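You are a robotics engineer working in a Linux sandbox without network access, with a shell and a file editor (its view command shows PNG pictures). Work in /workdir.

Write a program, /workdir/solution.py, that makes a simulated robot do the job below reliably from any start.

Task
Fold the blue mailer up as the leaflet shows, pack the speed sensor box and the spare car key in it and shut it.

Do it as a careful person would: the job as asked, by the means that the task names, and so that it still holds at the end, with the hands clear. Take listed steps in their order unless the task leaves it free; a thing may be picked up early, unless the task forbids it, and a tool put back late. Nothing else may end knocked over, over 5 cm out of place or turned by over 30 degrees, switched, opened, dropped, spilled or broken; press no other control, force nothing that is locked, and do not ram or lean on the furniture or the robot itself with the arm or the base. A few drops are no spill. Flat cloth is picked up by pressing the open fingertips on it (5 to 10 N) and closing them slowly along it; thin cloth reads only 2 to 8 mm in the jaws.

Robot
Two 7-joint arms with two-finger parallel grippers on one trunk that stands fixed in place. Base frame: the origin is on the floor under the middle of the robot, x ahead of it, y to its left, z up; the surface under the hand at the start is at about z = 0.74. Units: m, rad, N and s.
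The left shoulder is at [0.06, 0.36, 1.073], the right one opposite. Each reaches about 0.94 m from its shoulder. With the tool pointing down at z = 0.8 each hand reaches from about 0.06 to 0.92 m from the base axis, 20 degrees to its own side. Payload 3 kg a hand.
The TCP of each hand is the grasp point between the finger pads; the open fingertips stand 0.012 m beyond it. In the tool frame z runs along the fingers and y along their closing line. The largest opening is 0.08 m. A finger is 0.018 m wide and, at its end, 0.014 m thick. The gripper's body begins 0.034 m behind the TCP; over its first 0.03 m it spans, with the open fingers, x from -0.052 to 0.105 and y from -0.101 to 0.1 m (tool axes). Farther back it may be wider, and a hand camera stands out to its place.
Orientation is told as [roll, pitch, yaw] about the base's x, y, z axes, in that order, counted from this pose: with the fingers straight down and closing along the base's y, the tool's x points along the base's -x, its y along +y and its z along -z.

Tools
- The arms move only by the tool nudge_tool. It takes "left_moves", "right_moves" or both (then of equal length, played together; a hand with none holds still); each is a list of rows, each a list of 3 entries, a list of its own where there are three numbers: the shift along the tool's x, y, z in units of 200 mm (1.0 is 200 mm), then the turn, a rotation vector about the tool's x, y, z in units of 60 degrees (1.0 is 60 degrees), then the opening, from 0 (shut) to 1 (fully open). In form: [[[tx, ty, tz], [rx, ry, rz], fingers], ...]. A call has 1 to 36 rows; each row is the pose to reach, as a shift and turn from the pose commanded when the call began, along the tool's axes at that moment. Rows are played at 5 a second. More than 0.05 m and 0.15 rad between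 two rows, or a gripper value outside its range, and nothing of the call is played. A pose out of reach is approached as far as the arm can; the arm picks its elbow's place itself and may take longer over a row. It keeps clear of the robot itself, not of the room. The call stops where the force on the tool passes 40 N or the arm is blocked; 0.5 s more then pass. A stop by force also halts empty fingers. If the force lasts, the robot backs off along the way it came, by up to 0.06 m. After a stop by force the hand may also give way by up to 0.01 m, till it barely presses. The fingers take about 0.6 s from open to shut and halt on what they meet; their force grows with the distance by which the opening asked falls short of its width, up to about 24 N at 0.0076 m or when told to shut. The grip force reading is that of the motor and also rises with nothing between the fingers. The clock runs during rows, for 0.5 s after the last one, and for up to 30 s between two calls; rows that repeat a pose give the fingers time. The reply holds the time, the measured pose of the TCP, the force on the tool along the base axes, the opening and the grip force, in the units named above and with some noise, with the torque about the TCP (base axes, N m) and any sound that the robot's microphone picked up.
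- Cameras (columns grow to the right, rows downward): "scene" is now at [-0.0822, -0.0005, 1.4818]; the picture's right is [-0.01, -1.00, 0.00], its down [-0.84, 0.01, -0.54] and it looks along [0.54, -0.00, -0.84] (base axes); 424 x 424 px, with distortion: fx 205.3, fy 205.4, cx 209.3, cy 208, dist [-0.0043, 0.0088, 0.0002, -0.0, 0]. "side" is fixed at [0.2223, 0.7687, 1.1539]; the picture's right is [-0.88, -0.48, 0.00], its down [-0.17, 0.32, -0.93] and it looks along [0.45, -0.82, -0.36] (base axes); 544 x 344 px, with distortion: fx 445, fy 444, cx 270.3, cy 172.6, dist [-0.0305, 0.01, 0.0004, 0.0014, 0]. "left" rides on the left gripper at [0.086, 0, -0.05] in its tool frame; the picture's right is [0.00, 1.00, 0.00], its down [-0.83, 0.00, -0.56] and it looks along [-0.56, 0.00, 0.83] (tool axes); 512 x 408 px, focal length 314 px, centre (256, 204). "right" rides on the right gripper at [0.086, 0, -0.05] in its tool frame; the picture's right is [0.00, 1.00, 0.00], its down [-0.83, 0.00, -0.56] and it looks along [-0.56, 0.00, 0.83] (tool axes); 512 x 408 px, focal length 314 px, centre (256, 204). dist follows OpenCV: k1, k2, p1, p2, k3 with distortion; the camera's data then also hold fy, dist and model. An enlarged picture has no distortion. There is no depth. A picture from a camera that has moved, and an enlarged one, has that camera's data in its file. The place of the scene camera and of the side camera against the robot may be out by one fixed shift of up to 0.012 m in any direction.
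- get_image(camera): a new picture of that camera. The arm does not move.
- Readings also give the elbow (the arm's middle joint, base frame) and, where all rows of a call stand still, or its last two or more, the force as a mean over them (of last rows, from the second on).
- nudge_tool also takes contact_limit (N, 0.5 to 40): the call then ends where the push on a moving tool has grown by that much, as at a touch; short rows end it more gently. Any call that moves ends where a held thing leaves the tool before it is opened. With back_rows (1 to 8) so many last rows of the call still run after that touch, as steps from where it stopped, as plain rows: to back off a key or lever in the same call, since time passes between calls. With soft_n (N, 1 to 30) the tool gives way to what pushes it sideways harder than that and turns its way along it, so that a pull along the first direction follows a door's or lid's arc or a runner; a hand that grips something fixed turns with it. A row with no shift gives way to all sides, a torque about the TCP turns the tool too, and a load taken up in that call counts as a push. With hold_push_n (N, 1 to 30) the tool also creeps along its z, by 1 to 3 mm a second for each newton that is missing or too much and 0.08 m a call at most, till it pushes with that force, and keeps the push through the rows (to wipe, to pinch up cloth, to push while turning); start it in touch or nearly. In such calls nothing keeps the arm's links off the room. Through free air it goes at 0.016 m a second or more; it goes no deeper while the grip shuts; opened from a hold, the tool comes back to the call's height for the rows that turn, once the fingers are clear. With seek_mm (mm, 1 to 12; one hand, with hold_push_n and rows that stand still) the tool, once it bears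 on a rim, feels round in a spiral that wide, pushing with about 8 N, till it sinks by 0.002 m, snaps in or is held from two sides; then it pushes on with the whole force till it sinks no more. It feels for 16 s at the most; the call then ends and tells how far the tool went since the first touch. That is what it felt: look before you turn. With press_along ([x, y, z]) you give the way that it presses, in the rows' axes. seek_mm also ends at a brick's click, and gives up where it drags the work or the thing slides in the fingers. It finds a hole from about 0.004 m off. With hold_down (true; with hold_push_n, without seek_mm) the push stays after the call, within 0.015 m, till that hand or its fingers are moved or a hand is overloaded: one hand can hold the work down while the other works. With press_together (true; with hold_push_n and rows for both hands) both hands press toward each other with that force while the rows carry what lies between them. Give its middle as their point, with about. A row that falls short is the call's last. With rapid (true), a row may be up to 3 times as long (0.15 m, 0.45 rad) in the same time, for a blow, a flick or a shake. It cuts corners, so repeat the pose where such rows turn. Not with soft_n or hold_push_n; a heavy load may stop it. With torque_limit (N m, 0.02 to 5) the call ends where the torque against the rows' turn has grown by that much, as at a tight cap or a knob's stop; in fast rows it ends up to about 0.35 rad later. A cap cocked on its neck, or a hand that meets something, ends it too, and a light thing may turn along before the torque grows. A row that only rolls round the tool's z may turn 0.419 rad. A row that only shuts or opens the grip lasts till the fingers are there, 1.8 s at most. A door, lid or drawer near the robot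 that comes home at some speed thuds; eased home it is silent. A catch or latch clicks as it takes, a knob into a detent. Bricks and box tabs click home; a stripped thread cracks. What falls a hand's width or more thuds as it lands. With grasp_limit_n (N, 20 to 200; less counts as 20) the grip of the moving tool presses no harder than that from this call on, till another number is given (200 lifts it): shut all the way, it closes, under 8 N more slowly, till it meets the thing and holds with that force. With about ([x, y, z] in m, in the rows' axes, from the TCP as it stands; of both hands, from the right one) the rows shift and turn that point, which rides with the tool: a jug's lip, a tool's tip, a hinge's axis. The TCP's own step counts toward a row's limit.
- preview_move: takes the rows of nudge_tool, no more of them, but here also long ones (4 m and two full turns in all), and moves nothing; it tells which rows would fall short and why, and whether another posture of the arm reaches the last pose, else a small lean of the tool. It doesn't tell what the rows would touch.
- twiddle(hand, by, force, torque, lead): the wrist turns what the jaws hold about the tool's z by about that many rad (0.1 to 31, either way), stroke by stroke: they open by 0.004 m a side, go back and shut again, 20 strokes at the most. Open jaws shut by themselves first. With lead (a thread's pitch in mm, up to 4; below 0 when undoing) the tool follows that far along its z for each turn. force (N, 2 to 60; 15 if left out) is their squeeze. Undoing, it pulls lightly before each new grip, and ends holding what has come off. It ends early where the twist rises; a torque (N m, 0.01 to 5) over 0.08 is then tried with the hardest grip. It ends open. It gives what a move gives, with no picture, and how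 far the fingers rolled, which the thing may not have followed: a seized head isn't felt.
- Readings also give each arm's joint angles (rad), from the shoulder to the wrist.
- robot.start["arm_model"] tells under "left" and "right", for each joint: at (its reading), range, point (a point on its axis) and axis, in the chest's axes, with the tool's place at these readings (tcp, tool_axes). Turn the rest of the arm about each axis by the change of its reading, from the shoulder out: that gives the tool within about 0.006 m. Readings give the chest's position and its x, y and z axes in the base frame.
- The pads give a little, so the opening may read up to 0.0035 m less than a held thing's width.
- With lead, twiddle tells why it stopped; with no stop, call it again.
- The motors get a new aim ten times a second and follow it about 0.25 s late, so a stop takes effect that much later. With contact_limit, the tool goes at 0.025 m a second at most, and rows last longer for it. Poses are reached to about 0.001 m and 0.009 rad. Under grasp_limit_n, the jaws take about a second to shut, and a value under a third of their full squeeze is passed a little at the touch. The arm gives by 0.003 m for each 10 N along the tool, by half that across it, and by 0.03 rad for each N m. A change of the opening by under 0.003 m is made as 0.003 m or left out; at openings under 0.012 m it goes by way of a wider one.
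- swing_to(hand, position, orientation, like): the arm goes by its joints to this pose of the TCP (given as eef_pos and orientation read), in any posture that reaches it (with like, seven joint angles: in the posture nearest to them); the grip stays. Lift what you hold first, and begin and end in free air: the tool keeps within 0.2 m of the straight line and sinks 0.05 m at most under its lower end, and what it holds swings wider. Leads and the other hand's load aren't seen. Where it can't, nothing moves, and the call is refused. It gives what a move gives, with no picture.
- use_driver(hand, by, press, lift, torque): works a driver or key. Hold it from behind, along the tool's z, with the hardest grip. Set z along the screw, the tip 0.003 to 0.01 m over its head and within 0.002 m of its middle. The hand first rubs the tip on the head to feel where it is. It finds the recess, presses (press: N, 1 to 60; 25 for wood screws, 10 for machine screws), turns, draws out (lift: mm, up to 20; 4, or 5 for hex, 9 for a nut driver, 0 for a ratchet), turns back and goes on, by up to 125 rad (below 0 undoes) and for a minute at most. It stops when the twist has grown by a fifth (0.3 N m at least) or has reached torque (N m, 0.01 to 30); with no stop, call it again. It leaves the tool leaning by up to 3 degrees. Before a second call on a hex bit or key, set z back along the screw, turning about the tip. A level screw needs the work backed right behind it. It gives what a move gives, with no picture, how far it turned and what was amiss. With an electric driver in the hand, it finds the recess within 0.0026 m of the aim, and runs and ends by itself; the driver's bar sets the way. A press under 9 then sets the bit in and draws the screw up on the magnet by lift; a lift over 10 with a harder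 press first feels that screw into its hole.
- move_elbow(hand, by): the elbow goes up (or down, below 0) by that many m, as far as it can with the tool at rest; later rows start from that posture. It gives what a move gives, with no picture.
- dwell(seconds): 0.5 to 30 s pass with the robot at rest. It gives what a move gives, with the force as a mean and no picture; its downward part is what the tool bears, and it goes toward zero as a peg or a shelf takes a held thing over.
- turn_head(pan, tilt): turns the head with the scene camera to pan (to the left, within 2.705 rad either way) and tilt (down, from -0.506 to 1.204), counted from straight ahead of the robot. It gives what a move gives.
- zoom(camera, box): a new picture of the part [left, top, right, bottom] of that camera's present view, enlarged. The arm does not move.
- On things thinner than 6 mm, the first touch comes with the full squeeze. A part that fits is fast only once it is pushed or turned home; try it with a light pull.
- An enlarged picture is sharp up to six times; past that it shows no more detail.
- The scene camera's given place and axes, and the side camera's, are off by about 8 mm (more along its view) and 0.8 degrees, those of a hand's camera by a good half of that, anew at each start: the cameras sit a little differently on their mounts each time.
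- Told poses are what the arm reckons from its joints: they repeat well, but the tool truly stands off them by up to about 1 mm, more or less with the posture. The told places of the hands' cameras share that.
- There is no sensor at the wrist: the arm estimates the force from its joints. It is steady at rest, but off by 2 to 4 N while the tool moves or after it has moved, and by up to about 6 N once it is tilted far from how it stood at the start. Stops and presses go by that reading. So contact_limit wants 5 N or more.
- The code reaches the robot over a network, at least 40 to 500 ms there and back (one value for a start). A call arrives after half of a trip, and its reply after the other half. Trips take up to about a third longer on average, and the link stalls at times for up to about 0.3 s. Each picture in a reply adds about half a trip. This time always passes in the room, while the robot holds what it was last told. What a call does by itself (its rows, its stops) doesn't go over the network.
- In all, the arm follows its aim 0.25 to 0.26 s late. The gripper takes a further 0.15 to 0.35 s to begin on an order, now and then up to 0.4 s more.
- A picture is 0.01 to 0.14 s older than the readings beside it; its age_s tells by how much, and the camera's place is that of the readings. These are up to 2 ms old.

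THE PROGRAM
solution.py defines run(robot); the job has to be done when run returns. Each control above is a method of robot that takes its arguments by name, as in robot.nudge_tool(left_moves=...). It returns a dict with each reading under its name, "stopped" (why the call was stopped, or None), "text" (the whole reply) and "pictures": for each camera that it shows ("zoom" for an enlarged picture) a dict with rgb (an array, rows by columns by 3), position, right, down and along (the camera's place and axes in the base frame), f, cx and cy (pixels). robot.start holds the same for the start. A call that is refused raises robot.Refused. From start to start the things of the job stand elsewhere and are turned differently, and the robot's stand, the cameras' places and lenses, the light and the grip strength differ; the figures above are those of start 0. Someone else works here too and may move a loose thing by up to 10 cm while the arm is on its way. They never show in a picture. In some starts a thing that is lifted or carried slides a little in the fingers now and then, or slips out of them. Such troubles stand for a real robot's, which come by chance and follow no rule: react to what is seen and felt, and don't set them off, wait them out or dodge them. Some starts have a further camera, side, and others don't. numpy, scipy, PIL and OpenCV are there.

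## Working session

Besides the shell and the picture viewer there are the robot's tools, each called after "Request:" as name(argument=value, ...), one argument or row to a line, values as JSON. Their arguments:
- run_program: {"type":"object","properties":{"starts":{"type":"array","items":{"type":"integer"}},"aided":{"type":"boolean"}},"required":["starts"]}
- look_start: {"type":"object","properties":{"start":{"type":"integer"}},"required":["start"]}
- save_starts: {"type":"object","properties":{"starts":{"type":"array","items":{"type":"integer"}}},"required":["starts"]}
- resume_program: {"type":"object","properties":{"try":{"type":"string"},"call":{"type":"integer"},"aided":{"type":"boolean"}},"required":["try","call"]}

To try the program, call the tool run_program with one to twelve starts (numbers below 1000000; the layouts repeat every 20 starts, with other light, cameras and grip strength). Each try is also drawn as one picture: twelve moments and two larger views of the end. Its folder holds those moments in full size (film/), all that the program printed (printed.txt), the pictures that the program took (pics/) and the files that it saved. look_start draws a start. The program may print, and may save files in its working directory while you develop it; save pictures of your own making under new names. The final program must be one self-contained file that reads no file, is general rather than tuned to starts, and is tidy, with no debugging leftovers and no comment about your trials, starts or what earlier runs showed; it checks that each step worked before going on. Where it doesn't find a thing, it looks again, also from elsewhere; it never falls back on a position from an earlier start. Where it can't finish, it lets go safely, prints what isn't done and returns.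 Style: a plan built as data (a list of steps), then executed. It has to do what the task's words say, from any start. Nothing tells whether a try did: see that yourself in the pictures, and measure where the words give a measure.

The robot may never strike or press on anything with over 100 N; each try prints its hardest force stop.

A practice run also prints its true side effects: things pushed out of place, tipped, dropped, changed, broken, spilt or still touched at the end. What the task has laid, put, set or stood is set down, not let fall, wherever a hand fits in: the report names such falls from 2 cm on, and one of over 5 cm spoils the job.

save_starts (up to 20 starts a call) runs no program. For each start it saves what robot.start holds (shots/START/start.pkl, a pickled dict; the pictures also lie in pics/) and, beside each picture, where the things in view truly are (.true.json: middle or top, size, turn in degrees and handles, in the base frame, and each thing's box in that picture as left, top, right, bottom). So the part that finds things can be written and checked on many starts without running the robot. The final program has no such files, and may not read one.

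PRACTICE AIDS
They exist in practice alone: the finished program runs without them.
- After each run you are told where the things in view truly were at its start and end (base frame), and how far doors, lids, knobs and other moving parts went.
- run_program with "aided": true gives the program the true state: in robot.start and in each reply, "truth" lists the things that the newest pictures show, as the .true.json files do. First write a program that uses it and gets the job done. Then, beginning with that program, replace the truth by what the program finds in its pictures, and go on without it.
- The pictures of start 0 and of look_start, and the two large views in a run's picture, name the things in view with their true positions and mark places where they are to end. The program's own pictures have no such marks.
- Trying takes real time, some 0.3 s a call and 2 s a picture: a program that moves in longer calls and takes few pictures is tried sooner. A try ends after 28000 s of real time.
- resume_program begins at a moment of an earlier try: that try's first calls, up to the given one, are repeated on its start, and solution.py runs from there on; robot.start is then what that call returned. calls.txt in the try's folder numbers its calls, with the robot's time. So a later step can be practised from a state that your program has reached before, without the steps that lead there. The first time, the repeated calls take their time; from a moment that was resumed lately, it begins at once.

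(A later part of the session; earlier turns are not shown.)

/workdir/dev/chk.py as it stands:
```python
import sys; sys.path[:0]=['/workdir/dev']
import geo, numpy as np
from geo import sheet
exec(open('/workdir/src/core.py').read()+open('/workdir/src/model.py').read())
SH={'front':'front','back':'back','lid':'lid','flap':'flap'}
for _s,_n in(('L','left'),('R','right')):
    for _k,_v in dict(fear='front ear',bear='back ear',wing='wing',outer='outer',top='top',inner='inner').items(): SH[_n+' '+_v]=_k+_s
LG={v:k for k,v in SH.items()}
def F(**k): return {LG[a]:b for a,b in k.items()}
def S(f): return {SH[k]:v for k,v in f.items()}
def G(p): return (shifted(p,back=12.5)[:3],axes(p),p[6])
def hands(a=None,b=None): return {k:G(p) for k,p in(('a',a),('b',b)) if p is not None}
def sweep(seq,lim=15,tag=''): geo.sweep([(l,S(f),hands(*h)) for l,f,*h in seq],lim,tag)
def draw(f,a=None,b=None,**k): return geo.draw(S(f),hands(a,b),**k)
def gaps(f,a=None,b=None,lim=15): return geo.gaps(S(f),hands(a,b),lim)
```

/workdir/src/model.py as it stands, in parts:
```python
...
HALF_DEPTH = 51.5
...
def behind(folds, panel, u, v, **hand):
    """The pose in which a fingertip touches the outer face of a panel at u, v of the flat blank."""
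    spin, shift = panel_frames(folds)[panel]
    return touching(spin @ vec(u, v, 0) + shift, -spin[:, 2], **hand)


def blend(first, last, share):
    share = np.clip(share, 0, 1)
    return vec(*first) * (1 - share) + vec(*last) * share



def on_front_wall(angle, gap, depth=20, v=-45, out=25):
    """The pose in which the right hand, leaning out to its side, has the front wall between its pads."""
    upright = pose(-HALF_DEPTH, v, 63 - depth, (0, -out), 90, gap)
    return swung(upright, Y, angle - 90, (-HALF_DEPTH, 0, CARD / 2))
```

View /workdir/pics/g.png

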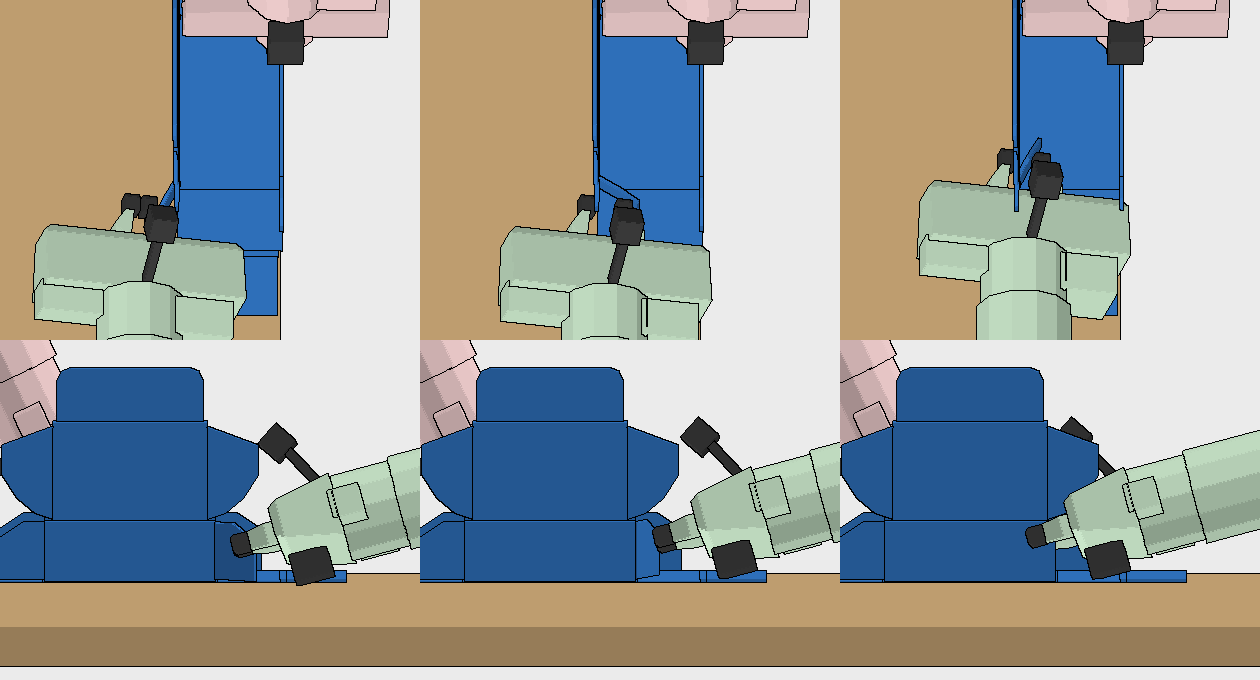

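```bash
cd /workdir; cat > /tmp/t3.py <<'E'
exec(open('/workdir/dev/chk.py').read())
def pinch(end,angle,lx=12,lean=68,roll=12,z=39):
    ear='left back ear' if end>0 else 'left front ear'
    folds={'front':90,'back':90,ear:angle}
    hand=dict(lean=(end*lx,lean),yaw=90-end*roll,finger=end)
    u=end*(HALF_DEPTH+z); v=84.7+np.interp(angle,(50,120),(32,18))
    shut=behind(folds,ear,u,v,**hand)
    return behind(folds,ear,u,v,gap=max(4,(55.5-end*shut[0])),**hand)
H=on_front_wall(88,3)
import io,contextlib
for k in((12,68,12,39),(12,68,20,39),(12,66,24,38),(14,68,28,39),(10,70,20,40)):
  for end in(1,-1):
    seq=[(a,F(front=90,back=89,**({'bearL':a} if end>0 else {'fearL':a,'bearL':90})),pinch(end,a,*k)) for a in list(range(-35,166,10))]
    f=io.StringIO()
    with contextlib.redirect_stdout(f): sweep(seq,12,'')
    print(k,end,[x for x in f.getvalue().strip().split('; ') if 'tip' not in x and ':fin' not in x])
for a in(-30,0,30,60,90,120,150,165): print(a,np.round(pinch(1,a)),np.round(pinch(-1,a)))
E
python3 /tmp/t3.py
```

```text
(12, 68, 12, 39) 1 ['a:cam/wingL -15@165', 'a:stalk/wingL -7@145', 'a:cam/lid 1@165', 'a:palm/wingL 3@165', 'a:block/innerL 6@25', 'a:block/outerL 7@165', 'a:block/topL 7@115', 'a:block/table 9@-25', 'a:palm/fearL 11@155']
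(12, 68, 12, 39) -1 ['a:block/innerL 6@25', 'a:block/outerL 7@165', 'a:block/topL 7@115', 'a:block/table 9@15']
(12, 68, 20, 39) 1 ['a:cam/wingL -4@165', 'a:stalk/wingL -3@165', 'a:palm/wingL 2@165', 'a:cam/lid 4@165', 'a:block/outerL 7@165', 'a:block/innerL 7@55', 'a:block/topL 7@105', 'a:block/table 9@-25', 'a:palm/fearL 11@155']
(12, 68, 20, 39) -1 ['a:block/outerL 7@165', 'a:block/innerL 7@55', 'a:block/topL 7@105', 'a:block/table 9@35']
(12, 66, 24, 38) 1 ['a:stalk/wingL -1@165', 'a:palm/wingL -0@165', 'a:cam/wingL -0@-25', 'a:block/outerL 8@165', 'a:block/topL 9@115', 'a:block/innerL 9@65', 'a:cam/lid 10@165', 'a:block/table 10@-25', 'a:palm/fearL 11@155']
(12, 66, 24, 38) -1 ['a:block/outerL 8@165', 'a:block/topL 9@115', 'a:block/innerL 9@65', 'a:block/table 11@165']
(14, 68, 28, 39) 1 ['a:cam/wingL 0@-35', 'a:palm/wingL 0@165', 'a:stalk/wingL 1@165', 'a:block/outerL 8@115', 'a:block/table 9@-25', 'a:block/topL 10@75', 'a:block/innerL 11@75']
(14, 68, 28, 39) -1 ['a:block/outerL 8@115', 'a:block/topL 10@75', 'a:block/innerL 11@75', 'a:block/table 11@115']
(10, 70, 20, 40) 1 ['a:cam/wingL -0@165', 'a:stalk/wingL 1@165', 'a:palm/wingL 2@165', 'a:block/outerL 6@165', 'a:block/innerL 7@55', 'a:block/topL 7@105', 'a:block/table 8@-25', 'a:palm/fearL 8@165', 'a:cam/lid 9@165']
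(10, 70, 20, 40) -1 ['a:block/outerL 6@165', 'a:block/innerL 7@55', 'a:block/topL 7@105', 'a:block/table 9@35']
-30 [ 88. 101.  40.  12.  68.  78.   4.] [-88. 101.  40. -12.  68. 102.   4.]
0 [ 69. 112.  40.  12.  68.  78.   4.] [-69. 112.  40. -12.  68. 102.   4.]
30 [ 53. 113.  40.  12.  68.  78.   5.] [-53. 113.  40. -12.  68. 102.   5.]
60 [ 46. 101.  40.  12.  68.  78.  19.] [-46. 101.  40. -12.  68. 102.  19.]
90 [44. 86. 40. 12. 68. 78. 22.] [-44.  86.  40. -12.  68. 102.  22.]
120 [46. 78. 40. 12. 68. 78. 18.] [-46.  78.  40. -12.  68. 102.  18.]
150 [48. 68. 40. 12. 68. 78. 15.] [-48.  68.  40. -12.  68. 102.  15.]
165 [50. 65. 40. 12. 68. 78. 11.] [-50.  65.  40. -12.  68. 102.  11.]
```

```bash
cd /workdir; cat > /tmp/t3.py <<'E'
exec(open('/workdir/dev/chk.py').read())
import io,contextlib
def sw(tag,seq,lim=12):
    f=io.StringIO()
    with contextlib.redirect_stdout(f): sweep(seq,lim,'')
    print(tag,[x for x in f.getvalue().strip().split('; ') if 'tip' not in x and ':fin' not in x and x[:2]=='a:'])
H=on_front_wall(88,3)
def front(angle,lean=(0,20),yaw=0,z=24,rho=34): return behind({'front':88,'left front ear':angle},'left front ear',-51.5-z,84.7+rho,lean=lean,yaw=yaw)
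for k in(dict(),dict(z=30),dict(z=34,lean=(0,25)),dict(z=34,rho=28,lean=(0,20)),dict(z=34,rho=30,lean=(0,35),yaw=20),dict(z=34,rho=30,lean=(0,35),yaw=-20)):
    sw(k,[(a,F(front=88,back=89,fearL=a),front(a,**k),H) for a in range(-20,161,10)])
def back(angle,wall,end=(18,75,104,89.5),rho=34):
    lx,ly,yaw,u=blend((15,39,65,87.5),end,(angle-20)/90)
    return behind({'back':wall,'left back ear':angle},'left back ear',u,84.7+np.interp(angle,(90,140),(34,rho)),lean=(lx,ly),yaw=yaw,gap=80,finger=-1)
for k in(dict(),dict(rho=26),dict(rho=22),dict(rho=22,end=(18,72,104,92)),dict(rho=22,end=(10,70,104,92)),dict(rho=22,end=(25,70,110,92))):
    sw(k,[(a,F(front=88,back=np.interp(a,(90,130),(89,78)),fearL=90,bearL=a),back(a,np.interp(a,(90,130),(89,78)),**k),H) for a in range(-30,161,10)])
E
python3 /tmp/t3.py
```

```text
{} ['a:palm/b:block 1@160', 'a:palm/fearL 9@160', 'a:palm/front 9@160']
{'z': 30} ['a:palm/b:block 0@160', 'a:palm/front 12@160']
{'z': 34, 'lean': (0, 25)} ['a:palm/b:block 10@160']
{'z': 34, 'rho': 28, 'lean': (0, 20)} ['a:palm/b:block 7@160']
{'z': 34, 'rho': 30, 'lean': (0, 35), 'yaw': 20} ['a:palm/front 8@160', 'a:palm/flap 9@120', 'a:palm/fearL 9@160', 'a:palm/lid 11@110']
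{'z': 34, 'rho': 30, 'lean': (0, 35), 'yaw': -20} []
{} ['a:palm/wingL 3@160', 'a:palm/bearL 7@160', 'a:palm/back 7@160']
{'rho': 26} ['a:palm/wingL 8@160']
{'rho': 22} ['a:palm/wingL 10@160']
{'rho': 22, 'end': (18, 72, 104, 92)} ['a:palm/wingL 5@160']
{'rho': 22, 'end': (10, 70, 104, 92)} ['a:palm/wingL 4@160']
{'rho': 22, 'end': (25, 70, 110, 92)} ['a:cam/wingL -2@160', 'a:cam/lid 1@160', 'a:palm/wingL 3@160', 'a:stalk/wingL 9@160', 'a:cam/flap 9@160', 'a:palm/table 11@160']
```

```bash
cd /workdir && ls -la . src dev
```

```text
.:
total 64
drwxr-xr-x  8 agent agent  4096 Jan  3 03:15 .
drwxr-xr-x 22 root  root   4096 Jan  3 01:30 ..
drwxr-xr-x  2 agent agent  4096 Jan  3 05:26 dev
drwxr-xr-x  2 agent agent  4096 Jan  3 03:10 pics
drwxr-xr-x 45 agent agent  4096 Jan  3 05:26 runs
drwxr-xr-x 22 agent agent  4096 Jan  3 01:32 shots
-rw-r--r--  1 agent agent 23584 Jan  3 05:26 solution.py
drwxr-xr-x  2 agent agent  4096 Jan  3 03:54 src
drwxr-xr-x  3 agent agent  4096 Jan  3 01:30 start0

dev:
total 88
drwxr-xr-x 2 agent agent 4096 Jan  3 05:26 .
drwxr-xr-x 8 agent agent 4096 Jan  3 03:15 ..
-rw-r--r-- 1 agent agent  905 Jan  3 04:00 chk.py
-rw-r--r-- 1 agent agent  865 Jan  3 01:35 e1.py
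-rw-r--r-- 1 agent agent 1204 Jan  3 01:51 e2.py
-rw-r--r-- 1 agent agent 1041 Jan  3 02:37 e3.py
-rw-r--r-- 1 agent agent 1957 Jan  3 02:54 e4.py
-rw-r--r-- 1 agent agent 6559 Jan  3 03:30 geo.py
-rw-r--r-- 1 agent agent 4289 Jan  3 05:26 harness.py
-rw-r--r-- 1 agent agent 6431 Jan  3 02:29 lib0.py
-rw-r--r-- 1 agent agent  663 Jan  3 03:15 mk.py
-rw-r--r-- 1 agent agent  650 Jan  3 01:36 mont.py
-rw-r--r-- 1 agent agent  718 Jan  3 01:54 ortho_all.py
-rw-r--r-- 1 agent agent 3051 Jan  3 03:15 x1.py
-rw-r--r-- 1 agent agent 1078 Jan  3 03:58 x2.py
-rw-r--r-- 1 agent agent  609 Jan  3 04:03 x3.py
-rw-r--r-- 1 agent agent  833 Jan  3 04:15 x4.py
-rw-r--r-- 1 agent agent 1097 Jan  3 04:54 x5.py
-rw-r--r-- 1 agent agent 1509 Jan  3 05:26 x6.py

src:
total 28
drwxr-xr-x 2 agent agent 4096 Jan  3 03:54 .
drwxr-xr-x 8 agent agent 4096 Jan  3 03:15 ..
-rw-r--r-- 1 agent agent 7000 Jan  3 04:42 core.py
-rw-r--r-- 1 agent agent 3334 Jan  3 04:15 model.py
-rw-r--r-- 1 agent agent 7452 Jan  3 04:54 steps.py
```

```bash
cd /workdir && cat src/core.py src/model.py
```

```text
import re

import cv2
import numpy as np
from scipy.optimize import least_squares
from scipy.spatial.transform import Rotation

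# Lengths are in mm and angles in degrees; heights count from the table top.
TABLE = np.array([0.0, 0.0, 740.0])
TIP = np.array([0.0, 0.0, 12.5])          # fingertips, in the tool frame
DOWN = np.diag([-1.0, 1.0, -1.0])         # tool axes with the fingers straight down
X, Y, Z = np.eye(3)
HAND = {1: "left", -1: "right"}
STIFFNESS = 3.0                           # N per mm along the tool


class Trouble(Exception):
    """A step did not go as planned."""


def vec(*values):
    return np.array(values, float)


def turn(axis, degrees):
    return Rotation.from_rotvec(np.radians(degrees) * np.asarray(axis, float)).as_matrix()


def sin(degrees):
    return np.sin(np.radians(degrees))


def cos(degrees):
    return np.cos(np.radians(degrees))


def wrap(degrees, period=360.0):
    return (degrees + period / 2) % period - period / 2


def span(first, last, step):
    return np.linspace(first, last, int(np.ceil(abs(last - first) / step)) + 1)


# ---------------------------------------------------------------- hand poses
# A pose is [x, y, z, lean x, lean y, yaw, opening]: the point between the
# fingertips, the way the wrist leans, the turn about the tool and the jaw gap.

def axes(p):
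    return turn((-p[4], p[3], 0), 1) @ turn(Z, p[5]) @ DOWN


def pose(x, y, z, lean=(0, 0), yaw=0, gap=0, point=(0, 0, 0)):
    """The pose that puts a point of the hand (tool axes, from the tips) at x, y, z."""
    p = vec(x, y, z, *lean, yaw, gap)
    p[:3] -= axes(p) @ vec(*point)
    return p


def pose_of(tips, frame, near_yaw, gap):
    up = -frame[:, 2]
    lean = up[:2] / max(np.hypot(*up[:2]), 1e-9) * np.degrees(np.arccos(np.clip(up[2], -1, 1)))
    level = turn((lean[1], -lean[0], 0), 1) @ frame @ DOWN
    yaw = near_yaw + wrap(np.degrees(np.arctan2(level[1, 0], level[0, 0])) - near_yaw)
    return vec(*tips, *lean, yaw, gap)


def swung(p, axis, degrees, pivot):
    """A pose turned about an axis through pivot."""
    spin = turn(axis, degrees)
    return pose_of(vec(*pivot) + spin @ (p[:3] - pivot), spin @ axes(p), p[5], p[6])


def shifted(p, x=0, y=0, z=0, back=0, gap=None):
    q = p + vec(x, y, z, 0, 0, 0, 0)
    q[:3] -= back * axes(p)[:, 2]
    q[6] = p[6] if gap is None else gap
    return q


def placed(site, p, side=1):
    """A pose given in the frame at site (x, y, heading), mirrored for side -1."""
    p = p * vec(1, side, 1, 1, side, side, 1)
    spin = turn(Z, site[2])[:2, :2]
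    return vec(*(site[:2] + spin @ p[:2]), p[2], *(spin @ p[3:5]), p[5] + site[2], p[6])


class Rig:
    """Both arms, driven through poses; hands are named by their side, 1 or -1."""

    def __init__(self, robot):
        self.robot = robot
        self.reading = robot.start
        self.aim = {side: self.measured(side, 0) for side in HAND}

    def tool(self, side):
        """Measured axes and TCP of a hand."""
        name = HAND[side]
        spin = Rotation.from_euler("xyz", self.reading[name + "_orientation"]).as_matrix()
        return spin @ DOWN, 1000 * vec(*self.reading[name + "_eef_pos"]) - TABLE

    def measured(self, side, near_yaw):
        frame, tcp = self.tool(side)
        return pose_of(tcp + frame @ TIP, frame, near_yaw, self.gap(side))

    def gap(self, side):
        return 1000 * self.reading[HAND[side] + "_opening"]

    def force(self, side):
        name = HAND[side]
        return vec(*self.reading.get(name + "_mean force", self.reading[name + "_contact_force"]))

    def lag(self, side):
        """How far the hand stands from its aim."""
        return self.measured(side, self.aim[side][5])[:3] - self.aim[side][:3]

    def rows(self, side, poses, speed):
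        rows, last = [], self.aim[side]
        for p in poses:
            shift = np.linalg.norm(shifted(p, back=TIP[2])[:3] - shifted(last, back=TIP[2])[:3])
            swing = np.linalg.norm(p[3:5] - last[3:5]) + abs(p[5] - last[5])
            count = max(1, int(np.ceil(max(shift / (speed / 5), swing / 8.2) - 1e-6)))
            rows += [last + (p - last) * (i + 1) / count for i in range(count)]
            last = p
        return rows

    def play(self, paths, carrying=False, **options):
        """Plays rows for one or both hands; tells whether they ran to their end."""
        length = max(map(len, paths.values()))
        paths = {side: rows + rows[-1:] * (length - len(rows)) for side, rows in paths.items()}
        while length := len(next(iter(paths.values()))):
            count = min(length, 36)
            while any(abs(rows[count - 1][3:6] - self.aim[side][3:6]).sum() > 170 for side, rows in paths.items()):
                count -= 1
            moves = {HAND[side] + "_moves": [self.row(side, p) for p in rows[:count]] for side, rows in paths.items()}
            self.reading = self.robot.nudge_tool(**moves, **options)
            stop = self.reading["stopped"] or next(
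                (line for line in self.reading["text"].splitlines() if "out of reach" in line), None)
            if stop:
                count = min(count, int((re.findall(r"row (\d+)", stop) or [count])[0]))
            for side, rows in paths.items():
                self.aim[side] = rows[count - 1].copy()
                if stop:
                    self.aim[side][:6] = self.measured(side, self.aim[side][5])[:6]
            if not stop:
                paths = {side: rows[count:] for side, rows in paths.items()}
            elif "left the tool" in stop and not carrying:
                paths = {side: [self.aim[side] + (rows[count - 1] - self.aim[side]) * share for share in (1 / 3, 2 / 3, 1)]
                         + rows[count:] for side, rows in paths.items()}
            elif "contact_limit" in options and "out of reach" not in stop:
                return False
            else:
                raise Trouble(stop)
        return True

    def row(self, side, p):
        start, frame = shifted(self.aim[side], back=TIP[2])[:3], axes(self.aim[side])
        return [((shifted(p, back=TIP[2])[:3] - start) @ frame / 200).tolist(),
                (Rotation.from_matrix(frame.T @ axes(p)).as_rotvec(degrees=True) / 60).tolist(),
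                float(np.clip(p[6] / 80, 0, 1))]

    def move(self, side, *legs, **options):
        """Moves through legs: poses, each with the last speed (mm/s) named before it."""
        return self.play({side: self.route(side, legs)}, **options)

    def move_both(self, legs):
        self.play({side: self.route(side, own) for side, own in legs.items()})

    def route(self, side, legs):
        rows, start, speed = [], self.aim[side], 220
        for leg in legs:
            if np.isscalar(leg):
                speed = leg
            else:
                rows += self.rows(side, [leg], speed)
                self.aim[side] = leg
        self.aim[side] = start
        return rows

    def wait(self, seconds):
        self.reading = self.robot.dwell(seconds=seconds)


# ---------------------------------------------------------------- the mailer
# Its frame lies in the middle of the floor panel: u toward the lid, v to the left.
CARD = 3.0
HALF_DEPTH = 51.5


def rect(u0, u1, v0, v1):
    return [(u0, v0), (u1, v0), (u1, v1), (u0, v1)]


def mailer_panels():
    """For each panel of the flat blank: its parent, a point and the axis of its crease, its outline."""
    panels = {
        "floor": (None, None, None, rect(-51.5, 51.5, -88.2, 88.2)),
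        "front": ("floor", (-51.5, 0), Y, rect(-113, -51.5, -84.7, 84.7)),
        "back": ("floor", (51.5, 0), -Y, rect(51.5, 112, -84.7, 84.7)),
        "lid": ("back", (112, 0), -Y, rect(112, 212, -77, 77)),
        "flap": ("lid", (212, 0), -Y, [(212, -73), (252, -73), (262, -69), (266, -59),
                                       (266, 59), (262, 69), (252, 73), (212, 73)]),
    }
    ear = [(54, 84.7), (110.5, 84.7), (110.5, 107), (94.5, 131), (54, 131)]
    wing = [(114, 77), (120, 95), (135, 113), (158, 128), (188, 128), (207, 77)]
    for side, name in HAND.items():
        for part, parent, crease, outline in (
                ("front ear", "front", 84.7, [(-u, v) for u, v in ear]),
                ("back ear", "back", 84.7, ear),
                ("wing", "lid", 77, wing),
                ("outer", "floor", 88.2, rect(-52, 52, 88.2, 149.5)),
                ("top", name + " outer", 149.5, rect(-48, 48, 149.5, 156)),
                ("inner", name + " top", 156, rect(-47, 47, 156, 215.5))):
            panels[f"{name} {part}"] = (parent, (0, side * crease), side * X, [(u, side * v) for u, v in outline])
    return panels


PANELS = mailer_panels()


def panel_frames(folds):
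    """Rotation and shift that take each panel from the flat blank to its folded place."""
    frames = {}
    for name, (parent, point, axis, _) in PANELS.items():
        if parent is None:
            frames[name] = np.eye(3), np.zeros(3)
            continue
        spin, pivot = turn(axis, folds.get(name, 0)), vec(*point, CARD / 2)
        outer_spin, outer_shift = frames[parent]
        frames[name] = outer_spin @ spin, outer_shift + outer_spin @ (pivot - spin @ pivot)
    return frames


def touching(point, normal, lean=(0, 0), yaw=0, gap=0, finger=0):
    """The pose in which a fingertip (finger 1 or -1; 0 for both) touches a face at point."""
    way = axes(pose(0, 0, 0, lean, yaw)).T @ normal
    half_width = 7 if finger else 14 + gap / 2
    depth = 6 * abs(way[0]) + 3 * np.hypot(way[0], way[2]) + half_width * abs(way[1]) + 12 * max(way[2], 0)
    return pose(*(point + depth * normal), lean, yaw, gap, point=(0, finger * (gap / 2 + 7), -3))


def behind(folds, panel, u, v, **hand):
    """The pose in which a fingertip touches the outer face of a panel at u, v of the flat blank."""
    spin, shift = panel_frames(folds)[panel]
    return touching(spin @ vec(u, v, 0) + shift, -spin[:, 2], **hand)


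def blend(first, last, share):
    share = np.clip(share, 0, 1)
    return vec(*first) * (1 - share) + vec(*last) * share



def on_front_wall(angle, gap, depth=20, v=-45, out=25):
    """The pose in which the right hand, leaning out to its side, has the front wall between its pads."""
    upright = pose(-HALF_DEPTH, v, 63 - depth, (0, -out), 90, gap)
    return swung(upright, Y, angle - 90, (-HALF_DEPTH, 0, CARD / 2))
```

```bash
cd /workdir && cat src/steps.py dev/harness.py dev/mk.py dev/x5.py
```

```text
class Job:
    def __init__(self, robot):
        self.rig = Rig(robot)
        self.site = None
        self.folds = {}

    def look(self):
        self.rig.robot.get_image(camera="scene")
        self.site = true_site()
        self.folds = {LONG[k]: v for k, v in true_angles().items()}

    def own(self, side, legs):
        """Legs written for the left side of the mailer, for either side of it as it lies."""
        return [leg if np.isscalar(leg) else placed(self.site, leg, side) for leg in legs]

    def work(self, side, *legs, **options):
        return self.rig.move(side, *self.own(side, legs), **options)

    def help(self, side, *legs, **options):
        return self.rig.move(-side, *self.own(side, legs), **options)

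    def both(self, side, work, help):
        self.rig.move_both({side: self.own(side, work), -side: self.own(side, help)})

    def hold(self, side, p, force):
        """The helping hand comes down on the card at pose p and leans on it."""
        self.help(side, shifted(p, z=25), 60, shifted(p, z=4), 7.5, shifted(p, z=-force / STIFFNESS))

    def release(self, hand, height=40):
        p = self.rig.aim[hand]
        self.rig.move(hand, 40, shifted(p, z=12), 220, shifted(p, z=height))

    def raise_back(self):
        edge = self.edge - self.site[0]
        def fork(u, v, z):
            return pose(u, v, z, lean=(0, 50), gap=80, point=(0, 40, 0))
        def under(angle, r=187):
            off = 11 + 3 * cos(angle)
            return fork(HALF_DEPTH + r * cos(angle) + off * sin(angle), 56 - min(angle, 90) / 10, 1.5 + r * sin(angle) - off * cos(angle))
        tip = pose(-103, -40, 10, lean=(-10, 0))
        self.both(1, [fork(238, 130, 70), fork(238, 100, 25)], [shifted(tip, z=30), 60, tip])
        self.help(1, 15, shifted(tip, z=-8.5 - (edge + 103) * 0.19))
        self.work(1, 80, fork(238, 58, 25), fork(238, 56, 32))
        hold = touching(vec(-10, 0, CARD), Z, lean=(-25, 0), gap=80)
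        self.help(1, 30, tip, 220, shifted(tip, z=40), shifted(hold, z=45))
        self.hold(1, hold, 18)
        self.work(1, 120, *map(under, span(14, 105, 8)))
        tell(self, 'back up', 1)
        self.work(1, 160, *map(under, span(105, 38, 10)), 220, shifted(under(38), y=100))
        self.release(-1, 50)

    def fold_front(self):
        def under(angle, r=48):
            return pose(-HALF_DEPTH - r * cos(angle) - 3 * sin(angle), 55, 1.5 + r * sin(angle) - 3 * cos(angle),
                        lean=(-35, 0), gap=80, point=(-8, -47, -1))
        hold = touching(vec(5, -40, CARD), Z, lean=(12, 0), gap=70)
        self.both(1, [pose(0, 220, 140, gap=80), pose(-70, 170, 100, lean=(-15, 0), gap=80)], [shifted(hold, z=40)])
        self.hold(1, hold, 26)
        self.work(1, shifted(under(-12), x=-35, z=50), 100, shifted(under(-12), x=-30), under(-12),
                  50, *map(under, span(-12, 139, 8)))
        tell(self, 'front', 1)
        self.rig.wait(5)
        tell(self, 'front held', 1)
        self.work(1, 90, *map(under, span(139, 60, 10)), 220, shifted(under(60), x=-15, z=40), pose(-70, 180, 130, gap=80))
        self.release(-1, 75)

    def hold_strip(self, side):
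        hold = touching(vec(0, -175, CARD), Z, lean=(0, -15), yaw=90, gap=70)
        self.help(side, shifted(hold, z=100))
        self.hold(side, hold, 25)

    def fold_back(self):
        def over(angle, r=200):
            return behind({"back": angle}, "back", HALF_DEPTH + r, 40, lean=(np.interp(angle, (95, 135), (0, 32)), 0))
        self.help(1, pose(-10, -160, 90, gap=70))
        self.hold_strip(1)
        rest = self.folds["back"]
        start = shifted(over(rest - 12), x=22)
        self.work(1, pose(0, 150, 240), pose(start[0], 55, 240), start, 120, *map(over, span(rest, 140, 8)), over(137, 50))
        tell(self, 'back', 1)
        for a in (145,150,155,160):
            self.work(1, 20, over(a, 50))
            tell(self, 'back', 1)
        self.rig.wait(5)
        tell(self, 'back held', 1)
        self.work(1, 40, over(130, 50), 160, over(130), *map(over, span(130, 70, 8)), 220, shifted(over(70), z=55), pose(60, 200, 260))

    def fold_ears(self, side):
        def front(angle):
            return behind({**self.folds, "left front ear": angle}, "left front ear", -75.5, 118.7, lean=(0, 20))
        def back(angle):
            lx, ly, yaw, u = blend((15, 39, 65, 87.5), (18, 75, 104, 89.5), (angle - 20) / 90)
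            return behind({**self.folds, "left back ear": angle}, "left back ear", u, 118.7, lean=(lx, ly), yaw=yaw, gap=80, finger=-1)
        self.work(side, shifted(front(-20), y=40, z=70), shifted(front(-20), z=45), front(-20), 60, *map(front, span(-20, 130, 10)))
        tell(self, 'front ear', side)
        self.rig.wait(3)
        self.work(side, 100, *map(front, span(130, 50, 15)), 220, shifted(front(50), y=40, z=40),
                  shifted(back(-25), y=50, z=20), 120, back(-25), 60, *map(back, span(-25, 130, 10)))
        tell(self, 'back ear', side)
        self.rig.wait(3)
        self.work(side, 100, *map(back, span(130, 55, 15)), 220, shifted(back(55), y=60, z=40))

    def take_front(self, side):
        rest = self.folds["front"]
        self.help(side, shifted(on_front_wall(rest, 40), z=60), 120, on_front_wall(rest, 40), on_front_wall(rest, 0))

    def carry(self, side, site):
        lifted = shifted(on_front_wall(self.folds["front"] + 5, 0), z=2)
        self.help(side, 60, lifted)
        self.site = vec(*site)
        self.help(side, 80, lifted)

    def stand_front(self, side):
        self.help(side, 40, shifted(on_front_wall(88, 0), z=1), 7.5, shifted(on_front_wall(90, 0), z=-3))
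        self.folds["front"] = 90

    def drop_front(self, side):
        self.help(side, 20, on_front_wall(85, 0), on_front_wall(85, 40), 220, shifted(on_front_wall(85, 40), z=70), pose(-60, -220, 190, yaw=45, gap=40))

    def raise_side(self, side):
        def under(angle):
            return behind({"left outer": angle}, "left inner", -20, 200, lean=(0, 50), gap=80, finger=1)
        low = pose(-20, 200, 25, lean=(0, 50), gap=80, point=(0, 40, 0))
        level = on_front_wall(78, 0)
        self.both(side, [shifted(low, y=45, z=50), shifted(low, y=40)], [40, on_front_wall(90, 0), level, swung(level, X, 8, (0, -130, 0))])
        tell(self, 'lifted', -side)
        self.work(side, 100, low)
        self.help(side, 40, shifted(level, z=1), 7.5, shifted(level, z=-3))
        tell(self, 'set', -side)
        self.work(side, 100, *map(under, span(16, 90, 8)))
        tell(self, 'side up', side)
        self.work(side, 150, *map(under, span(90, 36, 12)), shifted(under(36), y=40))

    def roll_side(self, side):
        def chain(t):
            return {"left outer": min(t, 91), "left top": np.clip(t - 91, 0, 90), "left inner": np.clip(t - 181, 0, 89)}
        def roll(t):
            lean = np.interp(t, (181, 250), (22, 0))
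            hand = dict(lean=(0, lean), finger=-1)
            shut = behind(chain(max(t, 181)), "left inner", -4, 196, **hand)
            return behind(chain(t), "left inner", -4, 196, gap=(92 - shut[1]) / cos(lean), **hand)
        self.work(side, shifted(roll(30), y=20, z=20), 100, roll(30))
        self.work(side, 60, *map(roll, span(30, 95, 10)))
        self.help(side, 20, shifted(on_front_wall(90, 0), z=-3))
        for a,b in((95,130),(130,180),(180,210),(210,235),(235,250)):
            self.work(side, 60, *map(roll, span(a, b, 10))); tell(self,'roll%d'%b,side)

# ---------------- dev harness
import pickle
RESUME=None
TRUTH={}
class Spy:
    def __init__(s,r): s.r=r; s.Refused=r.Refused; s.start=r.start; s.clock=r.start.get('clock',0); s.n=NCALL; s.note(r.start)
    def note(s,r):
        s.clock=r.get('clock',s.clock); t=r.get('truth')
        if t:
            for x in (t['things'] if isinstance(t,dict) else t): TRUTH[x['name'].replace('blue mailer ','')]=x
    def __getattr__(s,n):
        def f(**k):
            r=getattr(s.r,n)(**k); s.n+=1; s.note(r); return r
        return f
NCALL=0
NAMES={'front':'front wall','back':'back wall','lid':'lid','flap':'tuck flap'}
for _s,_n in(('L','left'),('R','right')):
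    for _k,_v in dict(fear='front ear',bear='back ear',wing='lid wing',outer='outer wall',top='wall top',inner='inner wall').items(): NAMES[_k+_s]=_n+' '+_v
def true_angles(): return {k:TRUTH[v]['now'] for k,v in NAMES.items() if v in TRUTH}
def true_site():
    m=TRUTH['blue mailer']; return vec(1e3*m['centre'][0],1e3*m['centre'][1],wrap(m['yaw']+90))
def tell(job,tag,side=None):
    m=TRUTH['blue mailer']; r=job.rig
    s='%s t%.0f '%(tag,r.robot.clock)+' '.join('%s %.0f'%(k,v) for k,v in true_angles().items() if abs(v)>=1)+' | %.0f %.0f %.0f'%tuple(true_site())+(' z%.0f tilt%s'%(m['centre'][2]*1e3-741,m['tilt']) if m['tilt'] or m['centre'][2]>0.7425 else '')
    for h in ([side] if side else []): s+=' | lag %s F %s'%(np.round(r.lag(h),1),np.round(r.force(h)))
    print(s)
def snap(job,name,cam='side',at=(0,0,50),rad=170):
    c=job.rig.robot.get_image(camera=cam)['pictures'][cam]
    P=(placed(job.site,pose(*at))[:3]+TABLE)/1e3; d=P-c['position']; z=d@c['along']; u=vec(c['cx']+c['f']*(d@c['right'])/z,c['cy']+c['f']*(d@c['down'])/z)
    H,W=c['rgb'].shape[:2]; r=min(rad/1e3*c['f']/z,H/2); rx=r*W/H; x0=np.clip(u[0]-rx,0,W-2*rx); y0=np.clip(u[1]-r,0,H-2*r)
    p=job.rig.robot.zoom(camera=cam,box=[int(b) for b in(x0,y0,x0+2*rx,y0+2*r)])['pictures']['zoom']
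    cv2.imwrite(name+'.png',p['rgb'][:,:,::-1])
def run(robot):
    robot=Spy(robot); job=Job(robot); log={}
    if RESUME:
        st=pickle.loads(RESUME); job.rig.aim=st.pop('aim'); TRUTH.update({**st.pop('truth'),**TRUTH}); job.rig.reading={**st.pop('reading'),**{k:v for k,v in robot.start.items() if k!='pictures'}}; job.__dict__.update(st)
    def mark(name):
        log[name]=(robot.n,pickle.dumps(dict(aim=job.rig.aim,truth=TRUTH,reading={k:v for k,v in job.rig.reading.items() if k not in('pictures','truth','text','arm_model')},**{k:v for k,v in job.__dict__.items() if k not in('rig','eyes')})))
        pickle.dump(log,open('state.pkl','wb'))
    job_mark[0]=mark
    try: test(job)
    except (Trouble,robot.Refused) as e:
        print('HALT',str(e)[:200])
        for h in HAND: tell(job,'halt',h)
        snap(job,'halt_scene','scene')
        try: snap(job,'halt_side')
        except robot.Refused: pass
    mark('end'); print('marks',{k:v[0] for k,v in log.items()})
job_mark=[None]
def mark(name): job_mark[0](name)
LONG={'front':'front','back':'back','lid':'lid','flap':'flap'}
for _s,_n in(('L','left'),('R','right')):
    for _k,_v in dict(fear='front ear',bear='back ear',wing='wing',outer='outer',top='top',inner='inner').items(): LONG[_k+_s]=_n+' '+_v
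def steps(job,*plan):
    for p in plan:
        p=p if isinstance(p,tuple) else (p,); name=p[0]+''.join(map(str,p[1:])); mark(name)
        getattr(job,p[0])(*p[1:]); job.look(); tell(job,'== '+name)
def sounds(job):
    for l in job.rig.reading['text'].splitlines():
        if any(k in l.lower() for k in('sound','click','thud','heard','microph')): print('   ',l[:160])
def brief(job,tag,keys,side=None):
    a=true_angles(); r=job.rig
    print(tag,' '.join('%s %.0f'%(k,a[k]) for k in keys.split() if k in a),'| %.0f %.0f %.0f'%tuple(true_site()),'z%.0f t%s'%(TRUTH['blue mailer']['centre'][2]*1e3-741,TRUTH['blue mailer']['tilt']),*(['| lag %s F %s gap %.1f'%(np.round(r.lag(side),1),np.round(r.force(side)),r.gap(side))] if side else [])); sounds(job)
LAY={(609, 64): 0, (597, 20): 1, (603, -74): 2, (593, 55): 3, (632, -71): 4, (570, -122): 5, (596, -39): 6, (559, -97): 7, (616, -66): 8, (644, -92): 9, (612, -110): 10, (661, 151): 11, (635, -64): 12, (565, 118): 13, (624, -86): 14, (587, -152): 15, (715, 102): 16, (588, 63): 17, (560, -96): 18, (532, 103): 19}
"""mk.py exp.py [run mark]: builds solution.py = src parts + harness + experiment"""
import sys,pickle,glob,os
s=''.join(open('/workdir/src/%s.py'%n).read() for n in('core','model','vision','steps') if os.path.exists('/workdir/src/%s.py'%n))+open('/workdir/dev/harness.py').read()
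if len(sys.argv)>2:
    d=glob.glob('/workdir/runs/%s*'%(sys.argv[2] if '_' in sys.argv[2] else '%03d_'%int(sys.argv[2])))[0]
    n,blob=pickle.load(open(d+'/state.pkl','rb'))[sys.argv[3]]; print('resume',os.path.basename(d),'call',n)
    s=s.replace('RESUME=None','RESUME=%r'%blob).replace('NCALL=0','NCALL=%d'%n)
open('/workdir/solution.py','w').write(s+open(sys.argv[1]).read())
def test(job):
    rig=job.rig; job.look(); K='front back lid fearR bearR outerR topR innerR'; s=-1
    def over(a,r=150): return behind({'back':a},'back',HALF_DEPTH+r,70,lean=(25,25),yaw=-35)
    job.work(s,pose(150,230,170,lean=(25,25),yaw=-35),over(68),60,over(80),over(90)); brief(job,'push',K,s)
    job.work(s,40,over(102)); rig.wait(5); brief(job,'push',K,s)
    job.work(s,30,over(85),100,over(68),220,pose(150,230,170,lean=(25,25),yaw=-35),pose(20,260,130,lean=(0,40),gap=80)); job.look(); brief(job,'free',K,s)
    steps(job,('raise_side',s))
    if job.folds['right outer']<20: return
    steps(job,('roll_side',s))
    mark('pinch')
    for g in(20,16,12,0):
        job.work(s,30,pose(-4,90-g/2-(5 if g==0 else 0),24,gap=g),pose(-4,90-g/2-(5 if g==0 else 0),24,gap=g)); brief(job,'pinch%d'%g,K,s)
    job.work(s,10,pose(-4,85,16,gap=0)); brief(job,'down',K,s)
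    job.work(s,30,pose(-4,85,22,gap=0),pose(-4,78,22,gap=40)); brief(job,'open',K,s)
    job.work(s,100,pose(-4,78,100,gap=40),220,pose(0,200,160,gap=40)); job.look(); tell(job,'off',s); snap(job,'b'); snap(job,'c','scene')
```

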